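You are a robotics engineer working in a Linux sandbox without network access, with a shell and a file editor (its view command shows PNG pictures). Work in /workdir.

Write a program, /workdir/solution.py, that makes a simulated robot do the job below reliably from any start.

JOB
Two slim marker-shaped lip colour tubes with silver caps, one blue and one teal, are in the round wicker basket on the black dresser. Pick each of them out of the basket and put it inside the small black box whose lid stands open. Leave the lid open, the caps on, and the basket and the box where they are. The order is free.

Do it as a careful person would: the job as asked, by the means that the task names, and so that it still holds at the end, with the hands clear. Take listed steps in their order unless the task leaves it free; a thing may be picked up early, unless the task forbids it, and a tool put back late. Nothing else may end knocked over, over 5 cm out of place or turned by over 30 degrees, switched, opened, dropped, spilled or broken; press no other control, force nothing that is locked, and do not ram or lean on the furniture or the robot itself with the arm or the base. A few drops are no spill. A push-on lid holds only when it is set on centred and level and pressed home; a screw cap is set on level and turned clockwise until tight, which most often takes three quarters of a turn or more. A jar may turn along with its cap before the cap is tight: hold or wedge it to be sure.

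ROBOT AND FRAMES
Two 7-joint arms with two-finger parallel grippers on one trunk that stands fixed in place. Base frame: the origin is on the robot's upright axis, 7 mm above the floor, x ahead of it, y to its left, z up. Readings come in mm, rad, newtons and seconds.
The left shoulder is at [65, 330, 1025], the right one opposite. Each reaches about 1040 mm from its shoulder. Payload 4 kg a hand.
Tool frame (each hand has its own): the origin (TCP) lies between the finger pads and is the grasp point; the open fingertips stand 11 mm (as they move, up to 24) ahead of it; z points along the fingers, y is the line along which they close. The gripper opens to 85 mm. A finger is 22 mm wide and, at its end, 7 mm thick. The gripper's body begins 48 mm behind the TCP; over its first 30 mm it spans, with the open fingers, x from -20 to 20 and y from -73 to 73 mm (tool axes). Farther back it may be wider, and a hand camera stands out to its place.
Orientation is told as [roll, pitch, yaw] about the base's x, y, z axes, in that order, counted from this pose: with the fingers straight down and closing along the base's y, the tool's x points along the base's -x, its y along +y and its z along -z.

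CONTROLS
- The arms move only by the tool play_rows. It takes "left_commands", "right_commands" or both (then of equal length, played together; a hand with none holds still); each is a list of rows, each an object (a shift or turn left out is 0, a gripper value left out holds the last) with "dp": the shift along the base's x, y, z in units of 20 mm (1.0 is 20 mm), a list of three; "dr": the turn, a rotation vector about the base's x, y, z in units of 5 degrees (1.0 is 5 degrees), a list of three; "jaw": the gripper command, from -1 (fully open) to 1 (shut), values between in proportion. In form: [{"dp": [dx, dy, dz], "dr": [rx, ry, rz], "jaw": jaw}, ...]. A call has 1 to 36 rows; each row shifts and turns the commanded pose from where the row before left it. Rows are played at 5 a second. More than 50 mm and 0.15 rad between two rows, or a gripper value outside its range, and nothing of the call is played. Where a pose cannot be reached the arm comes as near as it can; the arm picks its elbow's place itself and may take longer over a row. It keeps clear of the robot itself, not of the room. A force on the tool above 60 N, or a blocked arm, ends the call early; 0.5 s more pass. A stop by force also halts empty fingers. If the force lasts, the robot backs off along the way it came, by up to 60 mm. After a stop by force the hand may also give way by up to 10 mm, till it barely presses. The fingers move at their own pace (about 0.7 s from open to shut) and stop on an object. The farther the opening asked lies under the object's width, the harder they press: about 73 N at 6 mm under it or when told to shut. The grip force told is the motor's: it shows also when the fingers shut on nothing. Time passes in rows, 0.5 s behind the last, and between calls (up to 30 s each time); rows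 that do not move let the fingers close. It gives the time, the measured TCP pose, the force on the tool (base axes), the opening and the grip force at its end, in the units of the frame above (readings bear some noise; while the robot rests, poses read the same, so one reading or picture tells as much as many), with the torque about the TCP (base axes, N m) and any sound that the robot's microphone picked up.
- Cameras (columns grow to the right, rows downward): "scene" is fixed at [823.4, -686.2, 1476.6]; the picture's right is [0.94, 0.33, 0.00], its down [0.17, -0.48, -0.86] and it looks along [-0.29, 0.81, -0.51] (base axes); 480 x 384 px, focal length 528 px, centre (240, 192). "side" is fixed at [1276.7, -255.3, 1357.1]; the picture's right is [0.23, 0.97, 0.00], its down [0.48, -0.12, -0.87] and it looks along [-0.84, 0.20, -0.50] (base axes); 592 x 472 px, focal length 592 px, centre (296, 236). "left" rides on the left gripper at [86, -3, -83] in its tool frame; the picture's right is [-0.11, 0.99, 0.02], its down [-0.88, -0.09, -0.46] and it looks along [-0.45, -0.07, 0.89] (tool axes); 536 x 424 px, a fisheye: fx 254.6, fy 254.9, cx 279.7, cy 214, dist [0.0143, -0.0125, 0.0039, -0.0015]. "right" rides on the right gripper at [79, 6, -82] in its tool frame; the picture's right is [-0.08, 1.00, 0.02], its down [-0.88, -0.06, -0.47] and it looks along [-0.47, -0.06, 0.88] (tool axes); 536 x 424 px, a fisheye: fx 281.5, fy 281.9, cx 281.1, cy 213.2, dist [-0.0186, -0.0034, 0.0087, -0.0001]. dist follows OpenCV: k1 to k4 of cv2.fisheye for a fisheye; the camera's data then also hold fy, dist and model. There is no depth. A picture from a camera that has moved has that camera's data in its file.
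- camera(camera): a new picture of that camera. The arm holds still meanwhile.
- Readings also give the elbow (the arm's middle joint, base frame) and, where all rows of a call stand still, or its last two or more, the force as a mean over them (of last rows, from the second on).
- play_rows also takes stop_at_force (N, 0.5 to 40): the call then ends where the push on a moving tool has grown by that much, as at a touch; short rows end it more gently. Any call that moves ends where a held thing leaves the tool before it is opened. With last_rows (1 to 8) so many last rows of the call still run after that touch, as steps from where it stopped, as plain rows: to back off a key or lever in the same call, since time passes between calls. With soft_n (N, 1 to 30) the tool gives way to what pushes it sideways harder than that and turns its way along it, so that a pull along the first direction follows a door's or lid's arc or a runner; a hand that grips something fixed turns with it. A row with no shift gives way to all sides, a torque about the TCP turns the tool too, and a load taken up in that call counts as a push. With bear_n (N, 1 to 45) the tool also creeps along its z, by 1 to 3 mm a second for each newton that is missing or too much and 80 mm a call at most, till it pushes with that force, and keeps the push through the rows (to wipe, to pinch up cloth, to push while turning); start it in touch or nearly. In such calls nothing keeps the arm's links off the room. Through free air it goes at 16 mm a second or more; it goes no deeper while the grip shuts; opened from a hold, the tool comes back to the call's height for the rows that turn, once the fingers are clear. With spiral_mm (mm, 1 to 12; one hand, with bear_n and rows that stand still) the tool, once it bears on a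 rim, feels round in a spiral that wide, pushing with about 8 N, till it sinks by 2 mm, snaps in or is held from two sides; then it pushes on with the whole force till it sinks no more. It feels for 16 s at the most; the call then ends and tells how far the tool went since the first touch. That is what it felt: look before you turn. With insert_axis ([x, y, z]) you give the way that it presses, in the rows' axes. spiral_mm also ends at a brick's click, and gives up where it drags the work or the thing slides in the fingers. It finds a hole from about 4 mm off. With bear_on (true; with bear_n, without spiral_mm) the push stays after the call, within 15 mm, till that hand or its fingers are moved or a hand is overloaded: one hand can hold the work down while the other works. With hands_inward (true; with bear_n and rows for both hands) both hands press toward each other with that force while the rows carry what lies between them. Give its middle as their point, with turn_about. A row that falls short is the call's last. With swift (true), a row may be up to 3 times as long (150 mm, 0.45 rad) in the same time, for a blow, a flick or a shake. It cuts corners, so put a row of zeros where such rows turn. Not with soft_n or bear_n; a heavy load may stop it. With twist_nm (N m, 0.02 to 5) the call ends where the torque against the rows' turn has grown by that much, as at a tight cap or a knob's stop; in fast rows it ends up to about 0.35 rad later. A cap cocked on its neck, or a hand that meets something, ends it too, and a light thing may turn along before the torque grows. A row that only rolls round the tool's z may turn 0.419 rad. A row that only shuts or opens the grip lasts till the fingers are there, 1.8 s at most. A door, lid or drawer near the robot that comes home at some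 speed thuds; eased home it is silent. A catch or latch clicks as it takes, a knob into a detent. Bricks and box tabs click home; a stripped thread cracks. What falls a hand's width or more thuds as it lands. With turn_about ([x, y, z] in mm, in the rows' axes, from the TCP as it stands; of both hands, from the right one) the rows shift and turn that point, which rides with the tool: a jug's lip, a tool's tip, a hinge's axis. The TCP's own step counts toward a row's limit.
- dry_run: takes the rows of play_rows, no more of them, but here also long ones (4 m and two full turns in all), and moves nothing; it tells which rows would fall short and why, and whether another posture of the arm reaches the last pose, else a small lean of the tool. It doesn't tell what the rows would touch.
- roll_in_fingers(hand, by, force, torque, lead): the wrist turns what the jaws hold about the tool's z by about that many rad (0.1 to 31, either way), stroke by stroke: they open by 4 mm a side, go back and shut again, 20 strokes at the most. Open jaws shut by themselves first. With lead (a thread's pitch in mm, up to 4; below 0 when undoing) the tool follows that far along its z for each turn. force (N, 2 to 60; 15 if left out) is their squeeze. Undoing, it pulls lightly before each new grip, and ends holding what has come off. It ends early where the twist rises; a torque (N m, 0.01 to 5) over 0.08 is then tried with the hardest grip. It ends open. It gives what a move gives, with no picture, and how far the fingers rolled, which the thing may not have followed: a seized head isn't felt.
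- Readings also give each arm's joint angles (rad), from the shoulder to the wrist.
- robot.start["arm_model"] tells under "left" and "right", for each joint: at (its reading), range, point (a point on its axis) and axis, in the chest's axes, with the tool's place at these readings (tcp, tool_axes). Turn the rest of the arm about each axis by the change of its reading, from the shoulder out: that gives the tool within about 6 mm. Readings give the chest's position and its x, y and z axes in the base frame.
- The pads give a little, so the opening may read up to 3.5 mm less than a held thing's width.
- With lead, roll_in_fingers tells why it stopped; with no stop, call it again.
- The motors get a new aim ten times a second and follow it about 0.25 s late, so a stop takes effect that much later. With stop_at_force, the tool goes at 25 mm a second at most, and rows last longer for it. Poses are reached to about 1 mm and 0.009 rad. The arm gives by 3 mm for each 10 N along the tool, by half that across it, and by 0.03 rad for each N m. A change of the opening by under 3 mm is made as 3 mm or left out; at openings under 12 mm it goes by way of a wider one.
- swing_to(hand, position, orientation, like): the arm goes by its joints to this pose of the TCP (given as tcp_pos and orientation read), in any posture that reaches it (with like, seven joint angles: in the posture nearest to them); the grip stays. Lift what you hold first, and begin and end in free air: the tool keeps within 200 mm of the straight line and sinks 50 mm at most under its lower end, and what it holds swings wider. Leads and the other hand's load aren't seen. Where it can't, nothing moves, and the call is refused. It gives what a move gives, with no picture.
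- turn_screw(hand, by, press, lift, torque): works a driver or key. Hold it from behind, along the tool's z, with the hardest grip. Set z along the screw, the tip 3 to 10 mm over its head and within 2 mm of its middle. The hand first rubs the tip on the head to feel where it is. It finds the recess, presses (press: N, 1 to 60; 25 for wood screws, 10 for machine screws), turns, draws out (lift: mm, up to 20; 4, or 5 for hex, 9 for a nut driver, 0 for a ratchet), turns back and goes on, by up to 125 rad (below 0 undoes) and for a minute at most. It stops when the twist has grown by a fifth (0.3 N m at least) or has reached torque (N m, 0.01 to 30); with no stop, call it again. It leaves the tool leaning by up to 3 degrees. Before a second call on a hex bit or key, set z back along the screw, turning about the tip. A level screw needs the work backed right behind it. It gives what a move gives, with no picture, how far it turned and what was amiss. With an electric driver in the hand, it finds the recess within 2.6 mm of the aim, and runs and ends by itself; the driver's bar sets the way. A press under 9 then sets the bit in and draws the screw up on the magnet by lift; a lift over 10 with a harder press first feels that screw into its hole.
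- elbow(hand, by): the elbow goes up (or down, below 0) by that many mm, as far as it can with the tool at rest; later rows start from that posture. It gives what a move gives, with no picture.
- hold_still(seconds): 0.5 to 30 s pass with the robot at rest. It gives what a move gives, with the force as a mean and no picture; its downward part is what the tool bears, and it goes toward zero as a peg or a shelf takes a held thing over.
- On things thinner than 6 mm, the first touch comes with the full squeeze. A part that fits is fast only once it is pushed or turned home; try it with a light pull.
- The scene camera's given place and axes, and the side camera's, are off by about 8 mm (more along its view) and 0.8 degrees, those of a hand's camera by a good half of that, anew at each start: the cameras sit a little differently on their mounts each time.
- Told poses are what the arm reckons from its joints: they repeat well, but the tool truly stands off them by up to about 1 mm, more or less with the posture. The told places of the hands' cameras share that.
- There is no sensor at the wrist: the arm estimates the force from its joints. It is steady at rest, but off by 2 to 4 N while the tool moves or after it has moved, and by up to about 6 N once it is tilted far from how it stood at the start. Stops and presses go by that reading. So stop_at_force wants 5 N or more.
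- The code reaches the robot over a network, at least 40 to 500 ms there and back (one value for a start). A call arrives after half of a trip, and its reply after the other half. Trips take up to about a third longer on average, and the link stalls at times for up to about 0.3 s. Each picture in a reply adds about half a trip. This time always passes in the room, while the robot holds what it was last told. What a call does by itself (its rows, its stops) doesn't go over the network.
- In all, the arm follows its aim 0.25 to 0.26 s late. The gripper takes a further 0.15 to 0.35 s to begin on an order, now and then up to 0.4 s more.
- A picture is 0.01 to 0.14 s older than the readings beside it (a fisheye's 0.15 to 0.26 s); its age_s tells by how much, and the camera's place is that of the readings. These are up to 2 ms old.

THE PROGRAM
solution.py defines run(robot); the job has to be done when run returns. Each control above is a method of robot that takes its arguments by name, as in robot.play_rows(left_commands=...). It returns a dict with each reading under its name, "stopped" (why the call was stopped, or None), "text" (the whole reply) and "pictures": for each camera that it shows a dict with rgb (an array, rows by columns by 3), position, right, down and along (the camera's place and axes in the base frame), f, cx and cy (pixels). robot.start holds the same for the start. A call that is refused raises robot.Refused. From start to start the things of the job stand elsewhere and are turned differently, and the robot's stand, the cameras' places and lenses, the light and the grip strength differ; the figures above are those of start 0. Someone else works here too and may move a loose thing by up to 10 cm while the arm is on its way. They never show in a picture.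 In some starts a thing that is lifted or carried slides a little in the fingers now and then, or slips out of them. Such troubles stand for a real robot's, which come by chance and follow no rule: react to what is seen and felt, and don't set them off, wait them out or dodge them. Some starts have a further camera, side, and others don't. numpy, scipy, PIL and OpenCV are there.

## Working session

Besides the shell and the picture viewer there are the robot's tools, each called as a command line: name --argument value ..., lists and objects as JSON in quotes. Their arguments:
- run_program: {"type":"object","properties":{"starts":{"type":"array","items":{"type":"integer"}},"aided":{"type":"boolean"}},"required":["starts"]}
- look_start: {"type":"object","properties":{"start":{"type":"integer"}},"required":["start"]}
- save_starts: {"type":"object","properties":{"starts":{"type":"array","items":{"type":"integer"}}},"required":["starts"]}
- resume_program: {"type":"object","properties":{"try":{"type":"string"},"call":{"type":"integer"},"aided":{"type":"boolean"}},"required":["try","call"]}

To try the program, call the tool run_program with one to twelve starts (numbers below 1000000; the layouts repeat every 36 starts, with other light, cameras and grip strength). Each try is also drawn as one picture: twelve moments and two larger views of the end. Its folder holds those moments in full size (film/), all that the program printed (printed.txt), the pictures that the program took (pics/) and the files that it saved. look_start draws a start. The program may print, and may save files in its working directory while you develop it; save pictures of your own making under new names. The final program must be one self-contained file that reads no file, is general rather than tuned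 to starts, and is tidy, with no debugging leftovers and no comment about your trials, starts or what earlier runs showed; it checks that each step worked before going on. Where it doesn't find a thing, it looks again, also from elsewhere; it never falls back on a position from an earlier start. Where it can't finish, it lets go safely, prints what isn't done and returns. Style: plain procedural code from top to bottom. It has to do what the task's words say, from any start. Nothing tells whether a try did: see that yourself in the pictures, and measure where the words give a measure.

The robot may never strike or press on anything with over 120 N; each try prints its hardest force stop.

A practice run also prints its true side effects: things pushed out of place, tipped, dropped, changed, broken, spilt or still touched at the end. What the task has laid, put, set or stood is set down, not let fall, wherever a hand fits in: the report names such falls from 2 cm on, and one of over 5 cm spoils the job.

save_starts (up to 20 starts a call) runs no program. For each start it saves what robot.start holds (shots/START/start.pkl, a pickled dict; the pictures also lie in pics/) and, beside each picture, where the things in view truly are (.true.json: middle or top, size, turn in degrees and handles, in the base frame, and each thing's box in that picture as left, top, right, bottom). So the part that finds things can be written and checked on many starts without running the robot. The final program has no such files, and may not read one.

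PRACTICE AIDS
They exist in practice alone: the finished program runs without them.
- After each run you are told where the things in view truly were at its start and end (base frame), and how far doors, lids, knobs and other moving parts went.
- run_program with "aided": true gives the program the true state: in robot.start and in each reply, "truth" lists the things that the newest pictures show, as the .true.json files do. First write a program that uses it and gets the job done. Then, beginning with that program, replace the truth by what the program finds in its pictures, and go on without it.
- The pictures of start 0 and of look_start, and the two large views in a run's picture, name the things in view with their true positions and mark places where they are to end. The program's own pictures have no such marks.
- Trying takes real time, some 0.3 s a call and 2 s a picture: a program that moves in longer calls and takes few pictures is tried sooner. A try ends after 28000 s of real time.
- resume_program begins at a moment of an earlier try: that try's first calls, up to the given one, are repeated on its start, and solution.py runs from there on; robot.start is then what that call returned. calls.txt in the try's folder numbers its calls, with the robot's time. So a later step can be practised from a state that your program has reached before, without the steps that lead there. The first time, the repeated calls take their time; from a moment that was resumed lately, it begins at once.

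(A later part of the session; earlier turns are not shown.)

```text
start 10: the program ran to its end; ended at 45 s after 30 calls; force stops 0; side effects: none; picture: runs/005_start10/film.png
truly, at the start (base frame, mm): lip gloss middle [676.0, 67.0, 903.0], turned -38.0 degrees; bangle box top [799.0, -114.0, 866.0], turned -79.0 degrees; lip gloss middle [715.0, 36.0, 903.0], turned -38.0 degrees; pedestal fan head middle [538.0, 296.0, 1169.0], turned to 0.2 degrees (shut 0.0, open -22.0); pedestal fan blades middle [539.0, 302.0, 1171.0], turned to -0.0 degrees (shut 0.0, open 360.0); pedestal fan neck middle [541.0, 432.0, 1052.0], turned to 0.0 degrees (shut 0.0, open -75.0); lip gloss cap middle [676.0, 67.0, 948.0], turned -38.0 degrees
truly, at the end (base frame, mm): lip gloss middle [676.0, 67.0, 903.0], turned -38.0 degrees; bangle box top [799.0, -114.0, 866.0], turned -79.0 degrees; lip gloss middle [715.0, 36.0, 903.0], turned -38.0 degrees; lip gloss cap middle [676.0, 67.0, 948.0], turned -38.0 degrees; lip gloss cap middle [715.0, 36.0, 948.0], turned -38.0 degrees; wicker basket middle [695.0, 51.0, 910.0], turned -38.0 degrees; pedestal fan head middle [538.0, 296.0, 1169.0], turned to 0.2 degrees (shut 0.0, open -22.0); pedestal fan blades middle [539.0, 302.0, 1171.0], turned to -0.0 degrees (shut 0.0, open 360.0); bangle box middle [799.0, -114.0, 890.0], turned -79.0 degrees; make-up pouch middle [877.0, 33.0, 938.0]; bangle box lid middle [870.0, -100.0, 956.0], turned to 106.4 degrees (shut 0.0, open 110.0); body mist bottle middle [945.0, 181.0, 1068.0], turned -48.0 degrees; face wash tube middle [965.0, -37.0, 955.0], turned -39.0 degrees; body mist pump middle [945.0, 181.0, 1171.0], slid to -0.0 (shut 0.0, open 5.0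); pedestal fan neck middle [541.0, 432.0, 1052.0], turned to 0.0 degrees (shut 0.0, open -75.0); body mist bottle middle [986.0, 137.0, 1068.0], turned -38.0 degrees
truly, parts that move: pedestal fan head turns from 0 (shut) to -22 (open) degrees: 0.2 at the start, 0.2 to 0.2 on the way, 0.2 at the end; pedestal fan blades turns from 0 (shut) to 360 (open) degrees: -0 at the start, -0 to -0 on the way, -0 at the end; pedestal fan neck turns from 0 (shut) to -75 (open) degrees: 0 at the start, 0 to 0 on the way, 0 at the end; pedestal fan swing knob slides from 0 (shut) to 12 (open) mm: -0 at the start, -0 to -0 on the way, -0 at the end; bangle box lid turns from 0 (shut) to 110 (open) degrees: 106.4 at the start, 106.4 to 106.4 on the way, 106.4 at the end; body mist pump slides from 0 (shut) to 5 (open) mm: -0 at the start, -0 to -0 on the way, -0 at the end
  TRUE lip gloss [([676.0, 67.0, 903.0], 0, -38.0, None), ([715.0, 36.0, 903.0], 0, -38.0, None)]
  TRUE bangle box [([799.0, -114.0, 866.0], None, -79.0, None)]
move 10.8 [ 440 -340 1200] err [-0.2 -0.5 -0.1] [ 0.1  0.1 -0.1]  F [-1.1, -1.6, -2.1] o 85.1 0.1 q [ 0.9 -0.5  1.2  1.9 -0.5  0.9  1.3]
move 15.6 [ 774.  -145.2 1067. ] err [ 0.1  0.  -0.3] [0.1 0.1 0. ]  F [-2.3, 0.1, -1.6] o 85.1 0.0 q [ 2.8 -0.8  2.4  1.1 -0.   0.8  0.8]
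  TRUE wicker basket [([695.0, 51.0, 910.0], 0, -38.0, None)]
  TRUE bangle box lid [([870.0, -100.0, 956.0], None, None, 106.4)]
move 18.7 [ 722.2 -136.4 1097. ] err [-0.1  0.  -0.1] [ 0.1 -0.1 -0. ]  F [-1.0, 0.1, -1.5] o 85.1 0.1 q [ 3.1 -0.4  2.7  1.7  0.8  0.2  0.2]
move 23.1 [ 722.2 -136.4 1097. ] err [ 0.3  0.8 -0.1] [-0.2 -0.1  0.2]  F [-0.3, 1.7, 0.5] o 85.1 0.1 q [ 3.1 -0.4  2.7  1.7  0.7  0.2 -1.5]
move 26.4 [ 759.1 -111.4 1067. ] err [-0.3  0.   0. ] [ 0.   0.1 -0.1]  F [-0.6, 1.5, -0.1] o 85.1 0.2 q [ 3.1 -0.8  2.2  1.3  1.4  1.  -1.2]
move 28.9 [ 597.3   32.5 1067. ] err [ 35.7 -32.2  -0.3] [ 0.1 -1.1  3.1]  F [-0.2, 0.6, 0.4] o 85.1 0.0 q [ 3.1 -0.9  1.6  1.6  1.7  1.3 -1.5]
move 32.6 [ 671.3  -45.5 1067. ] err [ 0.3 -0.6  0. ] [-0.  -0.1  0.3]  F [-1.9, -0.8, -1.8] o 85.1 0.1 q [ 2.7 -1.4  1.1  1.2  1.1  1.2  0.4]
plan 12.342147902445276 32 0.0 25.0 106.4
move 35.3 [ 616.2   28.5 1046.7] err [ 3.2 -3.8  0.9] [-1.   0.9 -2.2]  F [-0.2, 0.4, 0.6] o 45.1 0.1 q [ 3.1 -1.   1.6  1.2  1.3  1.4 -0.6]
move 36.9 [ 655.5   53.8 1006.6] err [-35.3 -29.1  40.1] [-1.   0.9 -2.2]  F [-0.8, -0.1, 0.6] o 45.1 0.1 q [ 3.1 -1.   1.6  1.2  1.2  1.3 -0.6]
move 38.5 [675.   66.4 956.7] err [-54.  -40.9  88.9] [-1.   0.9 -2.2]  F [-1.0, 0.0, 0.1] o 45.1 0.1 q [ 3.1 -1.   1.6  1.2  1.2  1.3 -0.6]
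jaw 15 40.6 15.4 0.0 [-1.1, 0.1, 0.2] None
move 42.2 [ 675.    66.4 1101.7] err [-54.2 -40.9 -56. ] [-1.   0.9 -2.2]  F [-1.1, 0.2, 0.2] o 15.4 0.1 q [ 3.1 -1.   1.6  1.2  1.2  1.3 -0.6]
move 44.6 [ 608.8   23.7 1067. ] err [ 0.  -0.4  0. ] [-0.3  0.2  0.2]  F [-1.9, 0.5, -2.5] o 15.4 0.0 q [ 2.9 -0.9  1.6  1.7  1.5  1.  -1. ]

start 11: the program ran to its end; ended at 44 s after 30 calls; force stops 0; side effects: none; picture: runs/005_start11/film.png
truly, at the start (base frame, mm): lip gloss middle [633.0, 133.0, 917.0], turned -63.0 degrees; bangle box top [837.0, -61.0, 880.0], turned 20.0 degrees; lip gloss middle [656.0, 89.0, 917.0], turned -63.0 degrees; pedestal fan head middle [504.0, 366.0, 1183.0], turned to 0.2 degrees (shut 0.0, open -22.0); pedestal fan blades middle [504.0, 371.0, 1184.0], turned to -0.0 degrees (shut 0.0, open 360.0); lip gloss cap middle [633.0, 133.0, 961.0], turned -63.0 degrees; lip gloss cap middle [656.0, 89.0, 961.0], turned -63.0 degrees; pedestal fan neck middle [502.0, 502.0, 1066.0], turned to 0.0 degrees (shut 0.0, open -75.0); wicker basket middle [644.0, 111.0, 924.0], turned -63.0 degrees
truly, at the end (base frame, mm): 
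truly, parts that move: pedestal fan head turns from 0 (shut) to -22 (open) degrees: 0.2 at the start, 0.2 to 0.2 on the way, 0.2 at the end; pedestal fan blades turns from 0 (shut) to 360 (open) degrees: -0 at the start, -0 to -0 on the way, -0 at the end; pedestal fan neck turns from 0 (shut) to -75 (open) degrees: 0 at the start, 0 to 0 on the way, 0 at the end; pedestal fan swing knob slides from 0 (shut) to 12 (open) mm: -0 at the start, -0 to -0 on the way, -0 at the end
  TRUE lip gloss [([633.0, 133.0, 917.0], 0, -63.0, None), ([656.0, 89.0, 917.0], 0, -63.0, None)]
  TRUE wicker basket [([644.0, 111.0, 924.0], 0, -63.0, None)]
  TRUE bangle box [([837.0, -61.0, 880.0], None, 20.0, None)]
move 11.0 [ 440 -340 1200] err [ 0.5 -0.9 -0.2] [-0.1  0.3 -0.1]  F [-1.7, 2.5, 0.0] o 85.1 0.1 q [ 0.9 -0.5  1.2  1.9 -0.5  0.9  1.3]
move 15.3 [ 813.5  -93.4 1081. ] err [ 0.5 -0.3  0.6] [ 0.2 -0.2  0.4]  F [-1.2, 1.9, 0.8] o 85.1 0.1 q [ 3.  -0.9  2.4  0.8  0.1  1.   0.8]
move 18.1 [ 761.4  -87.2 1111. ] err [-0.8 -0.  -0.5] [ 0.1  0.  -0.4]  F [-1.5, 2.8, 1.3] o 85.1 0.1 q [ 3.1 -0.5  2.6  1.5  0.8  0.3  0.3]
move 22.3 [ 761.4  -87.2 1111. ] err [ 0.6  0.4 -0.2] [-0.4 -0.2  0.5]  F [-1.4, 3.0, 1.6] o 85.1 0.0 q [ 3.1 -0.5  2.6  1.5  0.8  0.3 -1.5]
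move 25.4 [ 797.   -60.4 1081. ] err [-4.9 -5.5  3.8] [-6.1  0.4  1.7]  F [-0.8, 2.8, 2.9] o 85.1 0.1 q [ 3.1 -1.1  1.6  1.1  1.8  1.3 -1.2]
move 27.6 [ 548.9   81.7 1081. ] err [126.1 -77.8   2.5] [-3.2 -2.5 10.2]  F [0.0, 1.7, 1.8] o 85.1 0.1 q [ 3.1 -1.   1.6  1.5  1.8  1.4 -1.4]
move 31.2 [ 630.6   12.  1081. ] err [-0.5 -0.1  0.4] [-0.1  0.2 -0.6]  F [-0.9, 2.4, 0.6] o 85.1 0.1 q [ 2.8 -1.4  1.1  1.2  1.2  1.3  0.4]
plan 12.244065279220749 32 10.0 32.0 98
move 34.1 [ 595.4   46.4 1060.4] err [ 1.1 -0.8  0.6] [ 0.1 -0.3  0.3]  F [-1.1, 1.6, 1.5] o 45.1 0.0 q [ 3.  -1.   1.5  1.4  1.4  1.3 -0.8]
move 35.6 [ 628.9   69.9 1017.1] err [-25.8 -19.7  34. ] [ 0.1 -0.3  0.2]  F [-1.0, 1.6, 0.7] o 45.1 0.0 q [ 3.1 -0.9  1.6  1.4  1.3  1.2 -0.7]
move 37.2 [652.7  86.7 970.4] err [-46.8 -34.4  74.4] [ 0.1 -0.3  0.2]  F [-1.4, 1.9, 0.6] o 45.1 0.1 q [ 3.1 -0.9  1.6  1.4  1.3  1.2 -0.7]
jaw 15 39.3 15.1 0.0 [-1.6, 2.0, 0.5] None
move 40.9 [ 652.7   86.7 1115.4] err [-45.1 -34.6 -68.9] [ 0.1 -0.3  0.2]  F [-1.5, 2.1, 0.7] o 15.1 0.1 q [ 3.1 -0.9  1.6  1.4  1.3  1.2 -0.7]
move 43.2 [ 590.6   43.  1081. ] err [ 0.  -0.1  0.5] [-0.   0.2  0.2]  F [-1.0, 2.4, 1.5] o 15.1 0.0 q [ 2.9 -0.8  1.6  1.7  1.5  1.  -1. ]

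start 16: the program ran to its end; ended at 58 s after 55 calls; force stops 0; side effects: none; picture: runs/005_start16/film.png
truly, at the start (base frame, mm): 
truly, at the end (base frame, mm): 
truly, parts that move: pedestal fan head turns from 0 (shut) to -22 (open) degrees: 0.2 at the start, 0.2 to 0.2 on the way, 0.2 at the end; pedestal fan blades turns from 0 (shut) to 360 (open) degrees: -0 at the start, -0 to -0 on the way, -0 at the end; body mist pump slides from 0 (shut) to 5 (open) mm: -0 at the start, -0 to -0 on the way, -0 at the end; pedestal fan neck turns from 0 (shut) to -75 (open) degrees: 0 at the start, 0 to 0 on the way, 0 at the end; bangle box lid turns from 0 (shut) to 110 (open) degrees: 103.5 at the start, 103.5 to 103.5 on the way, 103.5 at the end; pedestal fan swing knob slides from 0 (shut) to 12 (open) mm: -0 at the start, -0 to -0 on the way, -0 at the end
6 1060.7] err [-0.3 -1.   0.4] [ 0.2 -0.3  0.4]  F [-1.2, 0.9, 0.2] o 45.2 0.1 q [ 0.4 -0.1  0.5  2.   0.1  0.8 -0.1]
move 30.5 [ 479.1 -410.4 1020.6] err [ 0.6 -0.5 -0.1] [-0.2 -0.1 -0.3]  F [-0.4, -0.7, -0.5] o 45.2 0.1 q [ 0.3  0.   0.6  2.  -0.1  0.7  0.1]
move 31.9 [ 501.9 -414.8  970.7] err [-1.4  0.8  0.2] [0.1 0.2 0.3]  F [-0.3, -0.1, -0.3] o 45.2 0.1 q [ 0.3  0.2  0.5  2.1 -0.2  0.5  0.2]
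jaw 15 33.4 18.0 18.4 [-0.1, -0.2, 0.1] None
move 35.2 [ 501.9 -414.8 1115.7] err [ 0.1 -0.   0.1] [-0.2 -0.2 -0.2]  F [0.3, 0.8, 0.3] o 18.0 18.2 q [ 0.3  0.   0.6  1.7 -0.   1.   0. ]
move 37.7 [ 448.7 -607.9 1114.7] err [ 0.3 -0.1 -0.9] [ 0.1 -0.3 -0. ]  F [0.0, 0.9, -0.8] o 18.0 18.4 q [ 0.2  0.2  0.7  1.6  0.2  1.1 -0.8]
move 39.3 [ 474.2 -683.8 1114.7] err [-0.6 -0.2  0.8] [0.2 0.2 0.1]  F [-0.3, 1.1, -0.4] o 18.0 18.0 q [-0.   0.3  0.8  1.4 -0.   1.1 -0.5]
move 40.6 [ 474.2 -683.8 1034.7] err [ 0.   0.5 -0.6] [0.1 0.2 0.1]  F [-0.5, 0.4, -0.6] o 18.0 18.7 q [-0.   0.4  0.7  1.6 -0.   0.9 -0.5]
move 41.8 [ 474.2 -683.8  989.7] err [ 0.6 -0.   0.5] [-0.1 -0.2  0.1]  F [-0.4, 1.3, 0.0] o 18.0 19.5 q [-0.1  0.4  0.7  1.7 -0.1  0.8 -0.5]
move 43.9 [ 474.2 -683.8  963.7] err [ 0.1 -0.   6.3] [-0.2 -0.3 -0.3] stopped in row 7 (right hand): the force on the tool changed by as much as was asked; the  F [-0.2, 0.9, 1.3] o 18.0 19.0 q [-0.1  0.5  0.7  1.7 -0.1  0.7 -0.5]
jaw 30 45.2 30.4 0.1 [-0.2, 0.7, 0.8] None
move 46.6 [ 474.3 -683.8 1020. ] err [ 0.1 -0.3 -0.4] [-0.1  0.1 -0. ]  F [-0.1, 0.3, -0.4] o 30.4 0.1 q [-0.1  0.4  0.7  1.6 -0.   0.8 -0.5]
move 48.4 [ 391.5 -622.7 1081. ] err [-0.1  0.4  0.6] [ 0.   0.3 -0. ]  F [0.2, 0.7, 0.3] o 30.4 0.1 q [ 0.1 -0.2  0.7  2.2  0.6  0.4 -0.6]
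plan 12.342147902445276 32 -20.0 25.0 98
move 50.5 [ 433.1 -401.6 1060.7] err [-0.1 -0.1 -0.7] [-0.1 -0.1 -0. ]  F [-0.6, 0.0, -0.4] o 45.2 0.1 q [ 0.5 -0.2  0.6  2.   0.2  0.8 -0.2]
move 51.6 [ 479.1 -410.4 1020.6] err [ 0.4 -0.5 -0.3] [ 0.2 -0.1  0. ]  F [-0.5, 0.6, 0.0] o 45.2 0.0 q [ 0.5  0.   0.7  2.  -0.   0.7  0.1]
move 53.1 [ 501.9 -414.8  970.7] err [-0.2 -0.  -0. ] [ 0.1 -0.   0. ]  F [-1.7, 0.7, 0.1] o 45.2 0.1 q [ 0.4  0.2  0.7  2.1 -0.3  0.5  0.3]
jaw 15 54.5 15.2 0.0 [-1.7, 0.9, 0.0] None
move 56.8 [ 501.9 -414.8 1115.7] err [ 0.2 -0.1  0.1] [-0.2  0.3  0.1]  F [-0.8, 1.1, -0.3] o 15.2 0.1 q [ 0.5  0.   0.8  1.7 -0.   1.   0. ]
move 58.1 [ 424.4 -399.9 1081. ] err [-0.1  0.   0. ] [ 0.2 -0.1  0.2]  F [-0.5, 0.0, -0.6] o 15.2 0.0 q [ 0.3 -0.4  0.3  2.3  0.5  0.4 -0.6]

start 19: the program ran to its end; ended at 74 s after 71 calls; force stops 0; side effects: none; picture: runs/005_start19/film.png
truly, at the start (base frame, mm): lip gloss middle [621.0, 208.0, 908.0], turned -50.0 degrees; bangle box top [813.0, 153.0, 871.0], turned -121.0 degrees; lip gloss middle [653.0, 169.0, 908.0], turned -50.0 degrees; pedestal fan head middle [468.0, 437.0, 1173.0], turned to 0.2 degrees (shut 0.0, open -22.0); pedestal fan blades middle [468.0, 443.0, 1175.0], turned to -0.0 degrees (shut 0.0, open 360.0); pedestal fan swing knob middle [465.0, 598.0, 1280.0], slid to -0.0 (shut 0.0, open 12.0); lip gloss cap middle [653.0, 169.0, 952.0], turned -50.0 degrees; lip gloss cap middle [621.0, 208.0, 952.0], turned -50.0 degrees; pedestal fan neck middle [453.0, 573.0, 1056.0], turned to 0.0 degrees (shut 0.0, open -75.0); wicker basket middle [637.0, 188.0, 914.0], turned -50.0 degrees
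truly, at the end (base frame, mm): lip gloss middle [781.0, 140.0, 907.0], turned -62.0 degrees; bangle box top [813.0, 153.0, 871.0], turned -121.0 degrees; lip gloss middle [810.0, 190.0, 907.0], turned -57.0 degrees; lip gloss cap middle [781.0, 140.0, 951.0], turned -62.0 degrees; bangle box lid middle [877.0, 115.0, 958.0], turned to 110.0 degrees (shut 0.0, open 110.0); lip gloss cap middle [810.0, 190.0, 951.0], turned -57.0 degrees; bangle box middle [813.0, 153.0, 894.0], turned -121.0 degrees; talc bottle cap middle [966.0, 74.0, 988.0], turned -46.0 degrees; face wash tube middle [935.0, 163.0, 959.0], turned -32.0 degrees; hair serum bottle cap middle [948.0, 223.0, 1038.0], turned -45.0 degrees; make-up pouch middle [829.0, 262.0, 942.0]; talc bottle middle [966.0, 74.0, 928.0], turned -46.0 degrees; wicker basket middle [637.0, 188.0, 914.0], turned -50.0 degrees; hair serum bottle middle [948.0, 223.0, 953.0], turned -45.0 degrees; body lotion bottle cap middle [1012.0, 166.0, 980.0], turned -43.0 degrees; face wash tube cap middle [935.0, 163.0, 877.0], turned -32.0 degrees
truly, parts that move: pedestal fan head turns from 0 (shut) to -22 (open) degrees: 0.2 at the start, 0.2 to 0.2 on the way, 0.2 at the end; pedestal fan blades turns from 0 (shut) to 360 (open) degrees: -0 at the start, -0 to -0 on the way, -0 at the end; pedestal fan swing knob slides from 0 (shut) to 12 (open) mm: -0 at the start, -0 to -0 on the way, -0 at the end; pedestal fan neck turns from 0 (shut) to -75 (open) degrees: 0 at the start, 0 to 0 on the way, 0 at the end; bangle box lid turns from 0 (shut) to 110 (open) degrees: 110 at the start, 110 to 110 on the way, 110 at the end; body mist pump slides from 0 (shut) to 5 (open) mm: -0 at the start, -0 to -0 on the way, -0 at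 the end
  1.2 -0.5  0.8  0.3]
move 53.0 [ 596.2  184.2 1007.5] err [0.  1.1 1. ] [ 0.1 -0.3 -0.4]  F [-2.0, 0.0, 0.7] o 45.5 0.1 q [ 1.   0.7  0.5  1.1 -0.5  0.8  0.3]
move 54.4 [617.8 204.9 961.4] err [-0.1 -0.5 -0.9] [-0.2 -0.   0.1]  F [-1.5, 0.3, -0.6] o 45.5 0.0 q [ 1.   0.8  0.5  1.1 -0.6  0.7  0.3]
jaw 15 56.3 18.5 19.9 [-1.3, 0.5, -0.7] None
move 58.3 [ 617.8  204.9 1106.4] err [-0.9  0.2  0.2] [0.2 0.1 0. ]  F [-0.1, -0.4, -0.4] o 18.5 18.9 q [ 0.9  0.8  0.6  0.7 -0.5  1.2  0.2]
  TRUE lip gloss [([620.0, 209.0, 1054.0], 1, -50.0, None), ([810.0, 190.0, 907.0], 0, -57.0, None)]
move 59.9 [ 710.4   93.7 1105.4] err [ 0.3 -0.1 -0.2] [-0.2 -0.1 -0.3]  F [-2.8, -0.4, -0.9] o 18.5 19.4 q [ 0.8  0.8  0.6  0.7 -0.5  1.2  0.2]
  TRUE lip gloss [([714.0, 97.0, 1053.0], 0, -61.0, None), ([810.0, 190.0, 907.0], 0, -57.0, None)]
move 61.1 [ 777.7  136.9 1105.4] err [ 0.1 -0.5  0.6] [-0.   0.1  0.4]  F [-2.5, -0.6, -1.4] o 18.5 19.2 q [ 0.7  1.   0.6  0.4 -0.5  1.1  0.1]
  TRUE lip gloss [([788.0, 144.0, 1054.0], 8, -62.0, None), ([810.0, 190.0, 907.0], 0, -57.0, None)]
move 62.4 [ 777.7  136.9 1025.4] err [-0.6  2.1  1.9] [-0.1  0.1 -0.2]  F [-2.7, 0.7, 0.9] o 18.5 19.3 q [ 0.7  1.1  0.5  0.3 -0.5  1.2  0.1]
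  TRUE lip gloss [([783.0, 143.0, 974.0], 2, -61.0, None), ([810.0, 190.0, 907.0], 0, -57.0, None)]
move 63.8 [777.7 136.9 980.4] err [ 1.1 -1.5 -2.6] [-0.   0.  -0.1]  F [-1.3, -0.4, -0.2] o 18.5 19.1 q [ 0.7  1.1  0.6  0.4 -0.6  1.1  0.1]
  TRUE lip gloss [([783.0, 139.0, 925.0], 0, -61.0, None), ([810.0, 190.0, 907.0], 0, -57.0, None)]
move 66.2 [777.7 136.9 954.4] err [-0.4  0.9  5. ] [-0.   0.3 -0.2] stopped in row 6 (right hand): the force on the tool changed by as much as was asked; the  F [-1.8, -1.2, 0.8] o 18.5 19.1 q [ 0.7  1.1  0.6  0.5 -0.6  1.   0.2]
  TRUE lip gloss [([782.0, 141.0, 907.0], 0, -61.0, None), ([810.0, 190.0, 907.0], 0, -57.0, None)]
jaw 30 67.4 30.4 0.1 [-1.9, -0.9, 0.1] None
  TRUE lip gloss [([781.0, 140.0, 907.0], 0, -62.0, None), ([810.0, 190.0, 907.0], 0, -57.0, None)]
move 69.0 [ 777.4  136.5 1009.2] err [0.  0.2 0.2] [ 0.2 -0.  -0.1]  F [-0.3, 0.0, -0.1] o 30.4 0.0 q [ 0.7  1.1  0.6  0.4 -0.6  1.2  0.1]
move 70.2 [ 754.1  115.2 1072. ] err [-0.3  0.4 -2.5] [ 0.2 -0.1 -0.1]  F [-1.0, -0.9, -1.2] o 30.4 0.1 q [ 0.8  0.8  0.5  0.9 -0.6  0.7  0.3]
jaw 85 72.0 85.1 0.1 [-1.2, -0.8, 0.0] None
move 73.6 [ 786.4   88.2 1072. ] err [-0.9  0.8 -0.1] [ 0.1 -0.2  0.1]  F [-1.1, -0.2, 0.6] o 85.1 0.1 q [ 0.3  1.   0.1  0.4 -0.7  1.2  1. ]
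```

```bash
cd /workdir; cat > vis.py <<'E'
import numpy as np, cv2, pickle, glob
from scipy.spatial.transform import Rotation as Rot
from scipy.optimize import least_squares
def load(run): return pickle.load(open(glob.glob(f'runs/{run}/log.pkl')[0],'rb'))
def axes(p): return np.array([p['right'],p['down'],p['along']]).T
def project(p,P):
    d=(np.asarray(P,float)-p['position'])@axes(p)
    x,y,z=d[...,0],d[...,1],d[...,2]
    if 'dist' not in p:
        z=np.maximum(z,1e-3); return np.stack([p['cx']+p['f']*x/z,p['cy']+p['f']*y/z],-1)
    r=np.hypot(x,y)+1e-9; t=np.arctan2(r,z); k=p['dist']; t2=np.minimum(t,1.4)**2
    s=t*(1+t2*(k[0]+t2*(k[1]+t2*(k[2]+t2*k[3]))))/r
    return np.stack([p['cx']+p['f']*x*s,p['cy']+p['fy']*y*s],-1)
def rays(p,uv):
    uv=np.asarray(uv,float); x=(uv[...,0]-p['cx'])/p['f']; y=(uv[...,1]-p['cy'])/p.get('fy',p['f'])
    if 'dist' not in p: d=np.stack([x,y,np.ones_like(x)],-1); d/=np.linalg.norm(d,axis=-1,keepdims=True)
    else:
        rd=np.hypot(x,y)+1e-9; t=rd.copy(); k=p['dist']
        for _ in range(6):
            t2=t*t; t=rd/(1+t2*(k[0]+t2*(k[1]+t2*(k[2]+t2*k[3]))))
        d=np.stack([x/rd*np.sin(t),y/rd*np.sin(t),np.cos(t)],-1)
    return d
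def corrected(p,c):
    A=axes(p); B=A@Rot.from_rotvec(np.radians(c[3:])).as_matrix()
    return dict(p,position=p['position']+A@c[:3],right=B[:,0],down=B[:,1],along=B[:,2])
def feats(p):
    g=cv2.cvtColor(p['rgb'],cv2.COLOR_RGB2GRAY); g=(255*(g/255.)**0.7).astype('u1')
    k,d=cv2.SIFT_create(contrastThreshold=0.015,enable_precise_upscale=True).detectAndCompute(g,None)
    d=np.sqrt(d/d.sum(1,keepdims=True))
    uv=np.array([x.pt for x in k]); return uv,rays(p,uv),d
def calibrate(pics,verbose=False):
    F=[feats(p) for p in pics]; M=[]
    for i in range(len(pics)):
        for j in range(i):
            a=F[i][1]@axes(pics[i]).T; b=F[j][1]@axes(pics[j]).T; t=pics[i]['position']-pics[j]['position']
            if np.linalg.norm(t)<25: continue
            n=np.cross(t,a); n/=np.linalg.norm(n,axis=1,keepdims=True)
            D=2-2*F[i][2]@F[j][2].T
            D[np.abs(n@b.T)>0.06]=9
            m=D.argmin(1); s=np.partition(D,1,axis=1)
            ok=(s[:,0]<0.6*s[:,1])&(s[:,0]<0.2)&(D.argmin(0)[m]==np.arange(len(m)))&(np.linalg.norm(F[i][0]-F[j][0][m],axis=1)>4)
            M.append((i,j,F[i][1][ok],F[j][1][m[ok]]))
    def res(c):
        Q=[corrected(p,c) for p in pics]; o=[]
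        for i,j,a,b in M:
            a=a@axes(Q[i]).T; b=b@axes(Q[j]).T; t=Q[i]['position']-Q[j]['position']; t/=np.linalg.norm(t)
            na=np.cross(t,a); nb=np.cross(t,b)
            o.append(270*(na*b).sum(1)/np.sqrt((na**2).sum(1)+(nb**2).sum(1)))
        return np.concatenate(o)
    c=np.zeros(6)
    for sc in (3,1,0.5):
        c=least_squares(lambda c:np.r_[res(c),c[:3]/4,c[3:]/0.4],c,loss='cauchy',f_scale=sc).x
    r=res(c)
    if verbose: print('n',len(r),'inl',(abs(r)<1).sum(),'med',np.median(abs(r)).round(2),'before',np.median(abs(res(c*0))).round(2),c.round(2))
    return c
if __name__=='__main__':
    import time
    for s in (1,2,4,5,7,8,9,10,11,16,19):
        L=load(f'005_start{s}'); print(s)
        P=[l['pic'] for l in L if l['tag'] in('box','tubes')]
        t=time.time(); calibrate(P,True); calibrate([P[k] for k in (0,3,4,5)],True)
        P=[l['pic'] for l in L if l['tag'] in('pre0','lift','carry','after','final')]
        if len(P)>5: calibrate(P,True)
E
python3 vis.py
```

```text
1
n 1570 inl 985 med 0.58 before 1.12 [ 1.27 -1.8   0.69  0.1   0.16  0.05]
n 634 inl 414 med 0.42 before 0.8 [9.30e-01 1.06e+00 1.33e+01 1.00e-02 2.40e-01 1.80e-01]
n 6525 inl 4720 med 0.46 before 0.52 [ 2.09 -5.36 -0.82  0.01 -0.    0.08]
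2
n 1487 inl 1017 med 0.58 before 1.1 [ 1.14 -0.28  0.85  0.02 -0.44  0.59]
n 595 inl 437 med 0.35 before 1.64 [ 2.35 14.17 43.2   0.15 -0.39  1.05]
n 5697 inl 3151 med 0.86 before 0.98 [-0.85 -0.49  2.1  -0.33 -0.05  0.64]
4
n 2045 inl 1428 med 0.41 before 1.07 [ 0.13 -4.05 -3.03  0.04  0.14 -0.02]
n 815 inl 573 med 0.28 before 0.81 [ 0.41 -1.99  0.5   0.17  0.31  0.33]
n 3335 inl 2607 med 0.17 before 0.21 [ 2.63 -4.28 -2.81  0.1   0.18  0.34]
5
n 1938 inl 1371 med 0.39 before 0.99 [ 0.97  0.46 -6.63 -0.46  0.24 -0.23]
n 868 inl 632 med 0.28 before 0.79 [ 0.43  0.76 -0.71 -0.27  0.27 -0.05]
7
n 2228 inl 1510 med 0.49 before 0.86 [-0.48 -2.14 -0.62 -0.01  0.21  0.21]
n 809 inl 549 med 0.32 before 0.92 [ 1.990e+00 -1.010e+00 -1.068e+01 -1.000e-02  2.700e-01  3.900e-01]
8
n 2141 inl 1545 med 0.42 before 3.01 [-8.12  3.34 -3.73  0.62 -0.11 -0.43]
n 797 inl 572 med 0.37 before 1.94 [-8.88  4.3   0.43  0.53 -0.13 -0.5 ]
n 7346 inl 5647 med 0.35 before 0.61 [-10.34   2.87  -4.75   0.44   0.04  -0.29]
9
n 1884 inl 1456 med 0.48 before 1.12 [-0.34  3.73  4.91 -0.53 -0.24 -0.51]
n 804 inl 638 med 0.42 before 0.77 [ 0.45  5.18  0.23 -0.41 -0.55 -1.32]
10
n 2310 inl 1489 med 0.7 before 2.51 [ 4.52  3.64 -0.22  0.01  0.43 -0.  ]
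n 916 inl 611 med 0.49 before 1.97 [-1.490e+00  3.520e+01  7.064e+01  3.000e-02  4.000e-01  3.900e-01]
11
n 2152 inl 1557 med 0.38 before 2.07 [-3.68  2.21  3.01 -0.39 -0.16  0.33]
n 881 inl 625 med 0.38 before 2.32 [-3.12 -0.02 -4.07 -0.43 -0.29 -0.01]
16
n 1598 inl 1003 med 0.72 before 1.1 [-0.6  -1.19 -3.52  0.04  0.08 -0.4 ]
n 571 inl 325 med 0.73 before 1.14 [ 0.53  7.63 -0.04  0.04 -0.25 -0.95]
n 1662 inl 1203 med 0.44 before 0.47 [-0.34  0.79 -0.6  -0.02  0.34 -0.3 ]
19
n 2312 inl 1657 med 0.47 before 2.22 [ 5.35 -5.77 11.56  0.02 -0.21 -0.75]
n 805 inl 575 med 0.43 before 1.73 [ 3.52 -3.99 19.24  0.09 -0.29 -0.94]
n 9150 inl 4310 med 1.1 before 1.38 [-0.54  3.16 23.17  0.33 -0.53 -0.39]
```

```bash
cd /workdir; python3 - <<'E'
s=open('vis.py').read()
a=s.index("    def res(c):"); 
s=s[:a]+'''    N=len(pics)
    sig=np.r_[[4.]*3,[0.4]*3,np.tile([0.5]*3+[0.1]*3,N)]
    def res(x):
        c=(x*sig).reshape(-1,6)
        Q=[corrected(p,c[0]+c[k+1]) for k,p in enumerate(pics)]; o=[]
        for i,j,a,b in M:
            a=a@axes(Q[i]).T; b=b@axes(Q[j]).T; t=Q[i]['position']-Q[j]['position']; t/=np.linalg.norm(t)
            na=np.cross(t,a); nb=np.cross(t,b)
            o.append(270*(na*b).sum(1)/np.sqrt((na**2).sum(1)+(nb**2).sum(1)))
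        return np.concatenate(o)
    x=np.zeros(len(sig))
    for sc in (4,2,1,0.6,0.5,0.4,0.4,0.4):
        r=res(x); J=np.array([(res(x+0.01*e)-r)/0.01 for e in np.eye(len(x))]).T
        w=1/(sc*sc+r*r)/2
        Hh=(J.T*w)@J+np.eye(len(x))
        x=x-np.linalg.solve(Hh,(J.T*w)@r+x)
    r=res(x); c=(x*sig).reshape(-1,6)
    np.set_printoptions(precision=2,suppress=True,linewidth=200)
    if verbose: print('n',len(r),'inl',(abs(r)<1).sum(),'med',np.median(abs(r)).round(2),c[0],'sd',(np.sqrt(np.diag(np.linalg.inv(Hh)))*sig)[:3],'view rms',c[1:,:3].std().round(2),c[1:,3:].std().round(2))
    return c
if __name__=='__main__':
    import time
    C={}
    for s in (1,2,4,5,7,8,9,10,11,16,19):
        L=load(f'005_start{s}'); print(s)
        P=[l['pic'] for l in L if l['tag'] in('box','tubes')]
        t=time.time(); C[s]=calibrate(P,True); calibrate([P[k] for k in (0,3,4,5)],True)
        P=[l['pic'] for l in L if l['tag'] in('pre0','after','final')]
        if len(P)>4: calibrate(P,True)
    pickle.dump(C,open('cal005.pkl','wb'))
'''
open('vis.py','w').write(s)
E
time python3 vis.py
```

```text
1
n 1570 inl 1023 med 0.38 [ 1.   -2.58  0.43  0.09  0.21  0.19] sd [0.37 0.59 1.  ] view rms 0.25 0.06
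n 634 inl 416 med 0.35 [ 1.18 -3.38  1.08  0.06  0.21  0.18] sd [0.51 1.59 3.71] view rms 0.16 0.04
n 1656 inl 1269 med 0.22 [ 1.19 -2.58 -0.54  0.13  0.07  0.19] sd [0.98 2.36 2.61] view rms 0.12 0.06
2
n 1487 inl 1120 med 0.28 [ 1.1   0.01  1.66  0.1  -0.39  0.47] sd [0.36 0.45 0.74] view rms 0.29 0.07
n 595 inl 449 med 0.24 [ 0.53 -0.64 -0.47  0.15 -0.61  0.29] sd [0.54 1.43 3.68] view rms 0.09 0.04
n 1580 inl 1292 med 0.2 [-0.31 -0.29 -0.29 -0.07 -0.35  0.56] sd [1.03 2.07 2.37] view rms 0.14 0.12
4
n 2045 inl 1457 med 0.3 [ 0.81 -3.18 -1.57  0.12  0.13  0.12] sd [0.37 0.52 0.77] view rms 0.2 0.06
n 815 inl 576 med 0.24 [ 0.4  -1.27 -0.47  0.2   0.26  0.16] sd [0.56 1.57 3.57] view rms 0.11 0.05
5
n 1938 inl 1389 med 0.28 [ 0.6   1.46 -5.5  -0.31  0.29 -0.1 ] sd [0.38 0.48 0.98] view rms 0.29 0.03
n 868 inl 634 med 0.23 [ 0.65  1.41 -1.99 -0.25  0.28 -0.03] sd [0.66 0.71 3.32] view rms 0.17 0.03
7
n 2228 inl 1563 med 0.32 [ 0.04 -1.62  1.02  0.02  0.12  0.13] sd [0.36 0.51 1.12] view rms 0.24 0.06
n 809 inl 553 med 0.3 [ 1.27  0.23  0.21 -0.04  0.08  0.07] sd [0.94 1.82 3.82] view rms 0.1 0.05
8
n 2141 inl 1535 med 0.38 [-5.39  1.98 -0.34  0.54 -0.35 -0.38] sd [0.36 0.49 0.83] view rms 0.4 0.11
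n 797 inl 543 med 0.39 [-3.71 -0.59  0.54  0.42 -0.17  0.35] sd [0.5  1.73 3.58] view rms 0.46 0.11
n 1814 inl 1429 med 0.24 [-6.54  1.87 -3.74  0.34 -0.21 -0.51] sd [0.98 2.   2.46] view rms 0.24 0.06
9
n 1884 inl 1494 med 0.22 [-0.3   4.92  5.89 -0.35 -0.21 -0.33] sd [0.35 0.48 0.87] view rms 0.2 0.07
n 804 inl 649 med 0.18 [ 0.56  2.64  0.2  -0.32 -0.24 -0.34] sd [0.55 1.36 3.7 ] view rms 0.14 0.06
10
n 2310 inl 1690 med 0.28 [ 4.31  2.68  1.21 -0.04  0.5  -0.  ] sd [0.35 0.46 0.84] view rms 0.39 0.08
n 916 inl 636 med 0.29 [ 4.34  1.79 -0.18  0.08  0.45 -0.19] sd [0.6  1.67 3.54] view rms 0.51 0.05
11
n 2152 inl 1563 med 0.35 [-2.59  1.58  4.39 -0.44 -0.29  0.39] sd [0.36 0.46 1.01] view rms 0.28 0.07
n 881 inl 622 med 0.37 [-1.63  0.11 -0.   -0.55 -0.36  0.31] sd [0.59 1.37 3.49] view rms 0.35 0.07
16
n 1598 inl 1052 med 0.42 [-0.74 -0.72 -1.57  0.15  0.12 -0.36] sd [0.35 0.52 0.97] view rms 0.3 0.11
n 571 inl 342 med 0.47 [ 0.05 -0.91  0.84  0.08  0.1  -0.13] sd [0.5  1.82 3.66] view rms 0.27 0.09
19
n 2312 inl 1760 med 0.26 [ 3.14 -6.09 11.01 -0.03  0.07 -0.53] sd [0.36 0.43 0.83] view rms 0.37 0.1
n 805 inl 596 med 0.25 [ 4.23 -8.38  4.55  0.09 -0.09 -0.7 ] sd [0.71 1.69 3.2 ] view rms 0.21 0.1
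n 1996 inl 1502 med 0.26 [ 4.75 -7.49  0.49 -0.01 -0.42  0.12] sd [1.01 1.75 3.  ] view rms 1.3 0.15
real	0m18.141s
user	0m32.841s
sys	0m1.324s
```

```bash
cd /workdir; cat > t1.py <<'E'
from vis import *
C=pickle.load(open('cal005.pkl','rb'))
rows=[]
for s in (2,9):
    L=load(f'005_start{s}'); V=[l for l in L if l['tag'] in('box','tubes')]
    T=V[-1]['T']; b=T['bangle box'][0]; o=np.array(b['centre'])-[0,0,4]; Rb=Rot.from_euler('z',b['yaw'],degrees=True).as_matrix()
    ims=[]
    for k,z in ((0,55),(3,55),(0,4),(3,4)):
        p=corrected(V[k]['pic'],C[s][0]+C[s][k+1])
        X,Y=np.meshgrid(np.arange(-66,66,1/3),np.arange(-66,90,1/3))
        uv=project(p,o+np.stack([X,Y,0*X+z],-1)@Rb.T).astype('f4')
        im=cv2.remap(p['rgb'][:,:,::-1],uv[...,0],uv[...,1],cv2.INTER_CUBIC); im=(255*np.clip(im/160.,0,1)**0.6).astype('u1').copy()
        for (a,c,col) in ((52.5,44,(0,255,0)),(46.5,38,(255,255,0))):
            for sx in (-1,1):
                for t in (-.8,0,.8):
                    cv2.circle(im,(int((sx*a+66)*3),int((t*c+66)*3)),1,col,-1); cv2.circle(im,(int((t*a+66)*3),int((sx*c+66)*3)),1,col,-1)
        ims.append(im)
    rows.append(np.hstack(ims))
cv2.imwrite('pics/s.png',np.vstack(rows))
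E
python3 t1.py
```

```text
(no output)
```

View /workdir/pics/s.png

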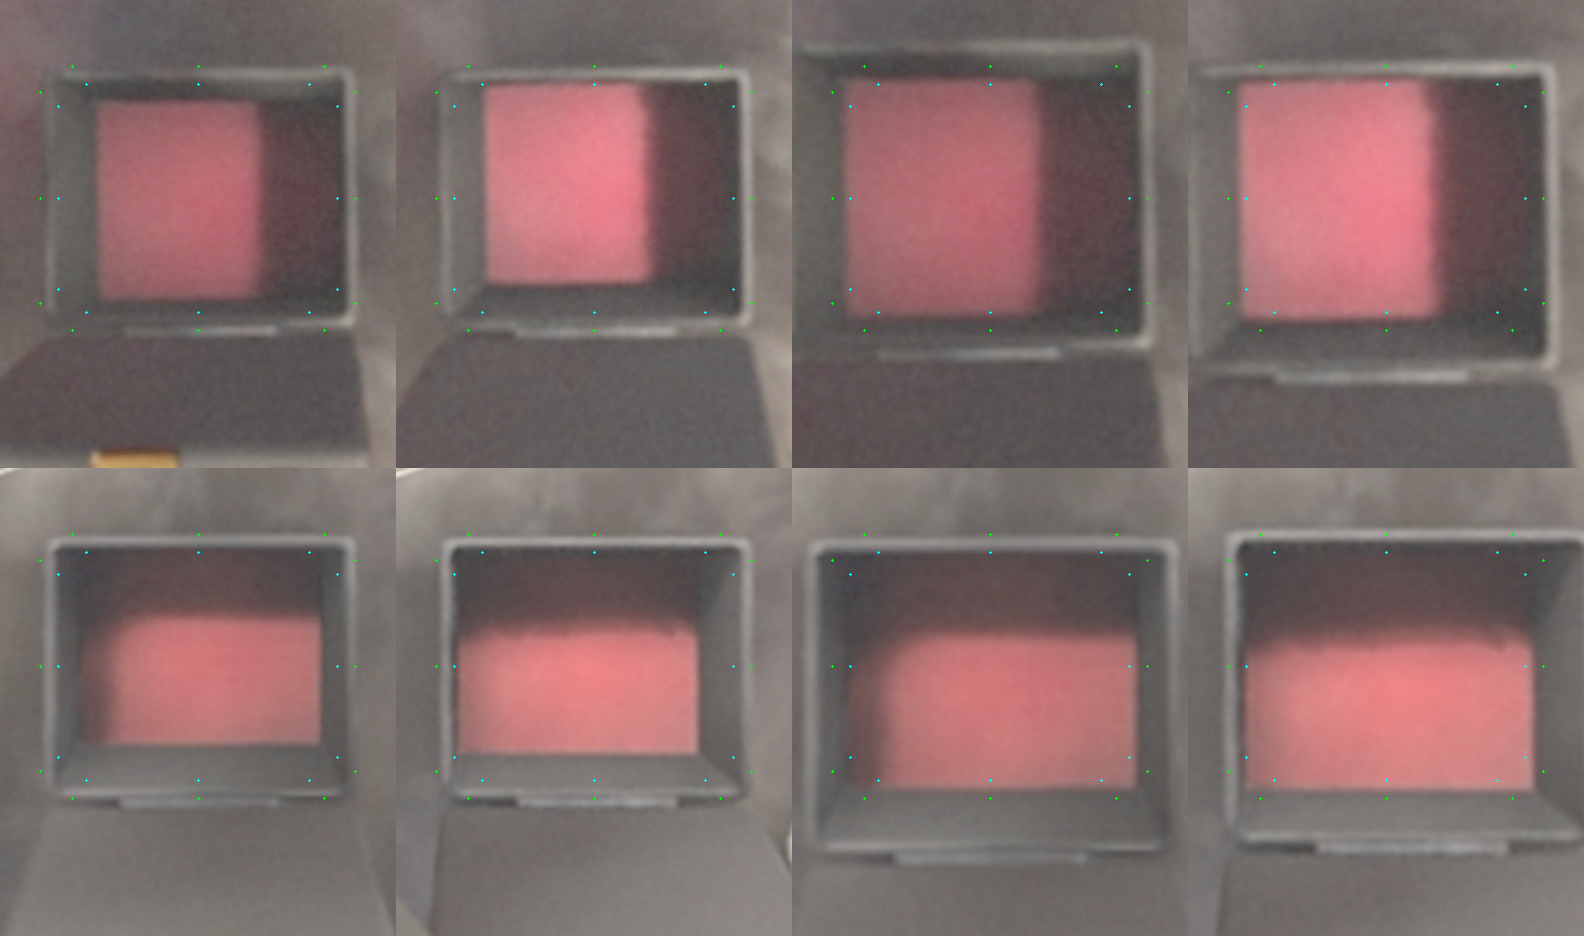

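```bash
cd /workdir; cat > t2.py <<'E'
from vis import *
C=pickle.load(open('cal005.pkl','rb'))
ims=[]
def crop(p,P,r=50):
    u,v=project(p,P); im=cv2.getRectSubPix(p['rgb'][:,:,::-1].copy(),(2*r,2*r),(u,v)); return cv2.resize(im,(200,200),interpolation=cv2.INTER_CUBIC)
for s in (1,2,4,5,7,8,9,10,11,19):
    L=load(f'005_start{s}'); V=[l for l in L if l['tag'] in('tubes',)]
    m=np.mean([t['centre'] for t in V[0]['T']['lip gloss']],0)
    for l in V: ims.append(crop(l['pic'],m,55))
    ims.append(crop([l for l in L if l['tag']=='box'][0]['pic'],V[0]['T']['bangle box'][0]['centre'],110))
L=load('005_start4'); ims.append(crop(L[-1]['pic'],[507,-457,902],70)); ims.append(crop(L[-3]['pic'],[507,-457,902],70))
cv2.imwrite('pics/s.png',np.vstack([np.hstack(ims[k:k+8]) for k in range(0,32,8)]))
E
python3 t2.py
```

```text
(no output)
```

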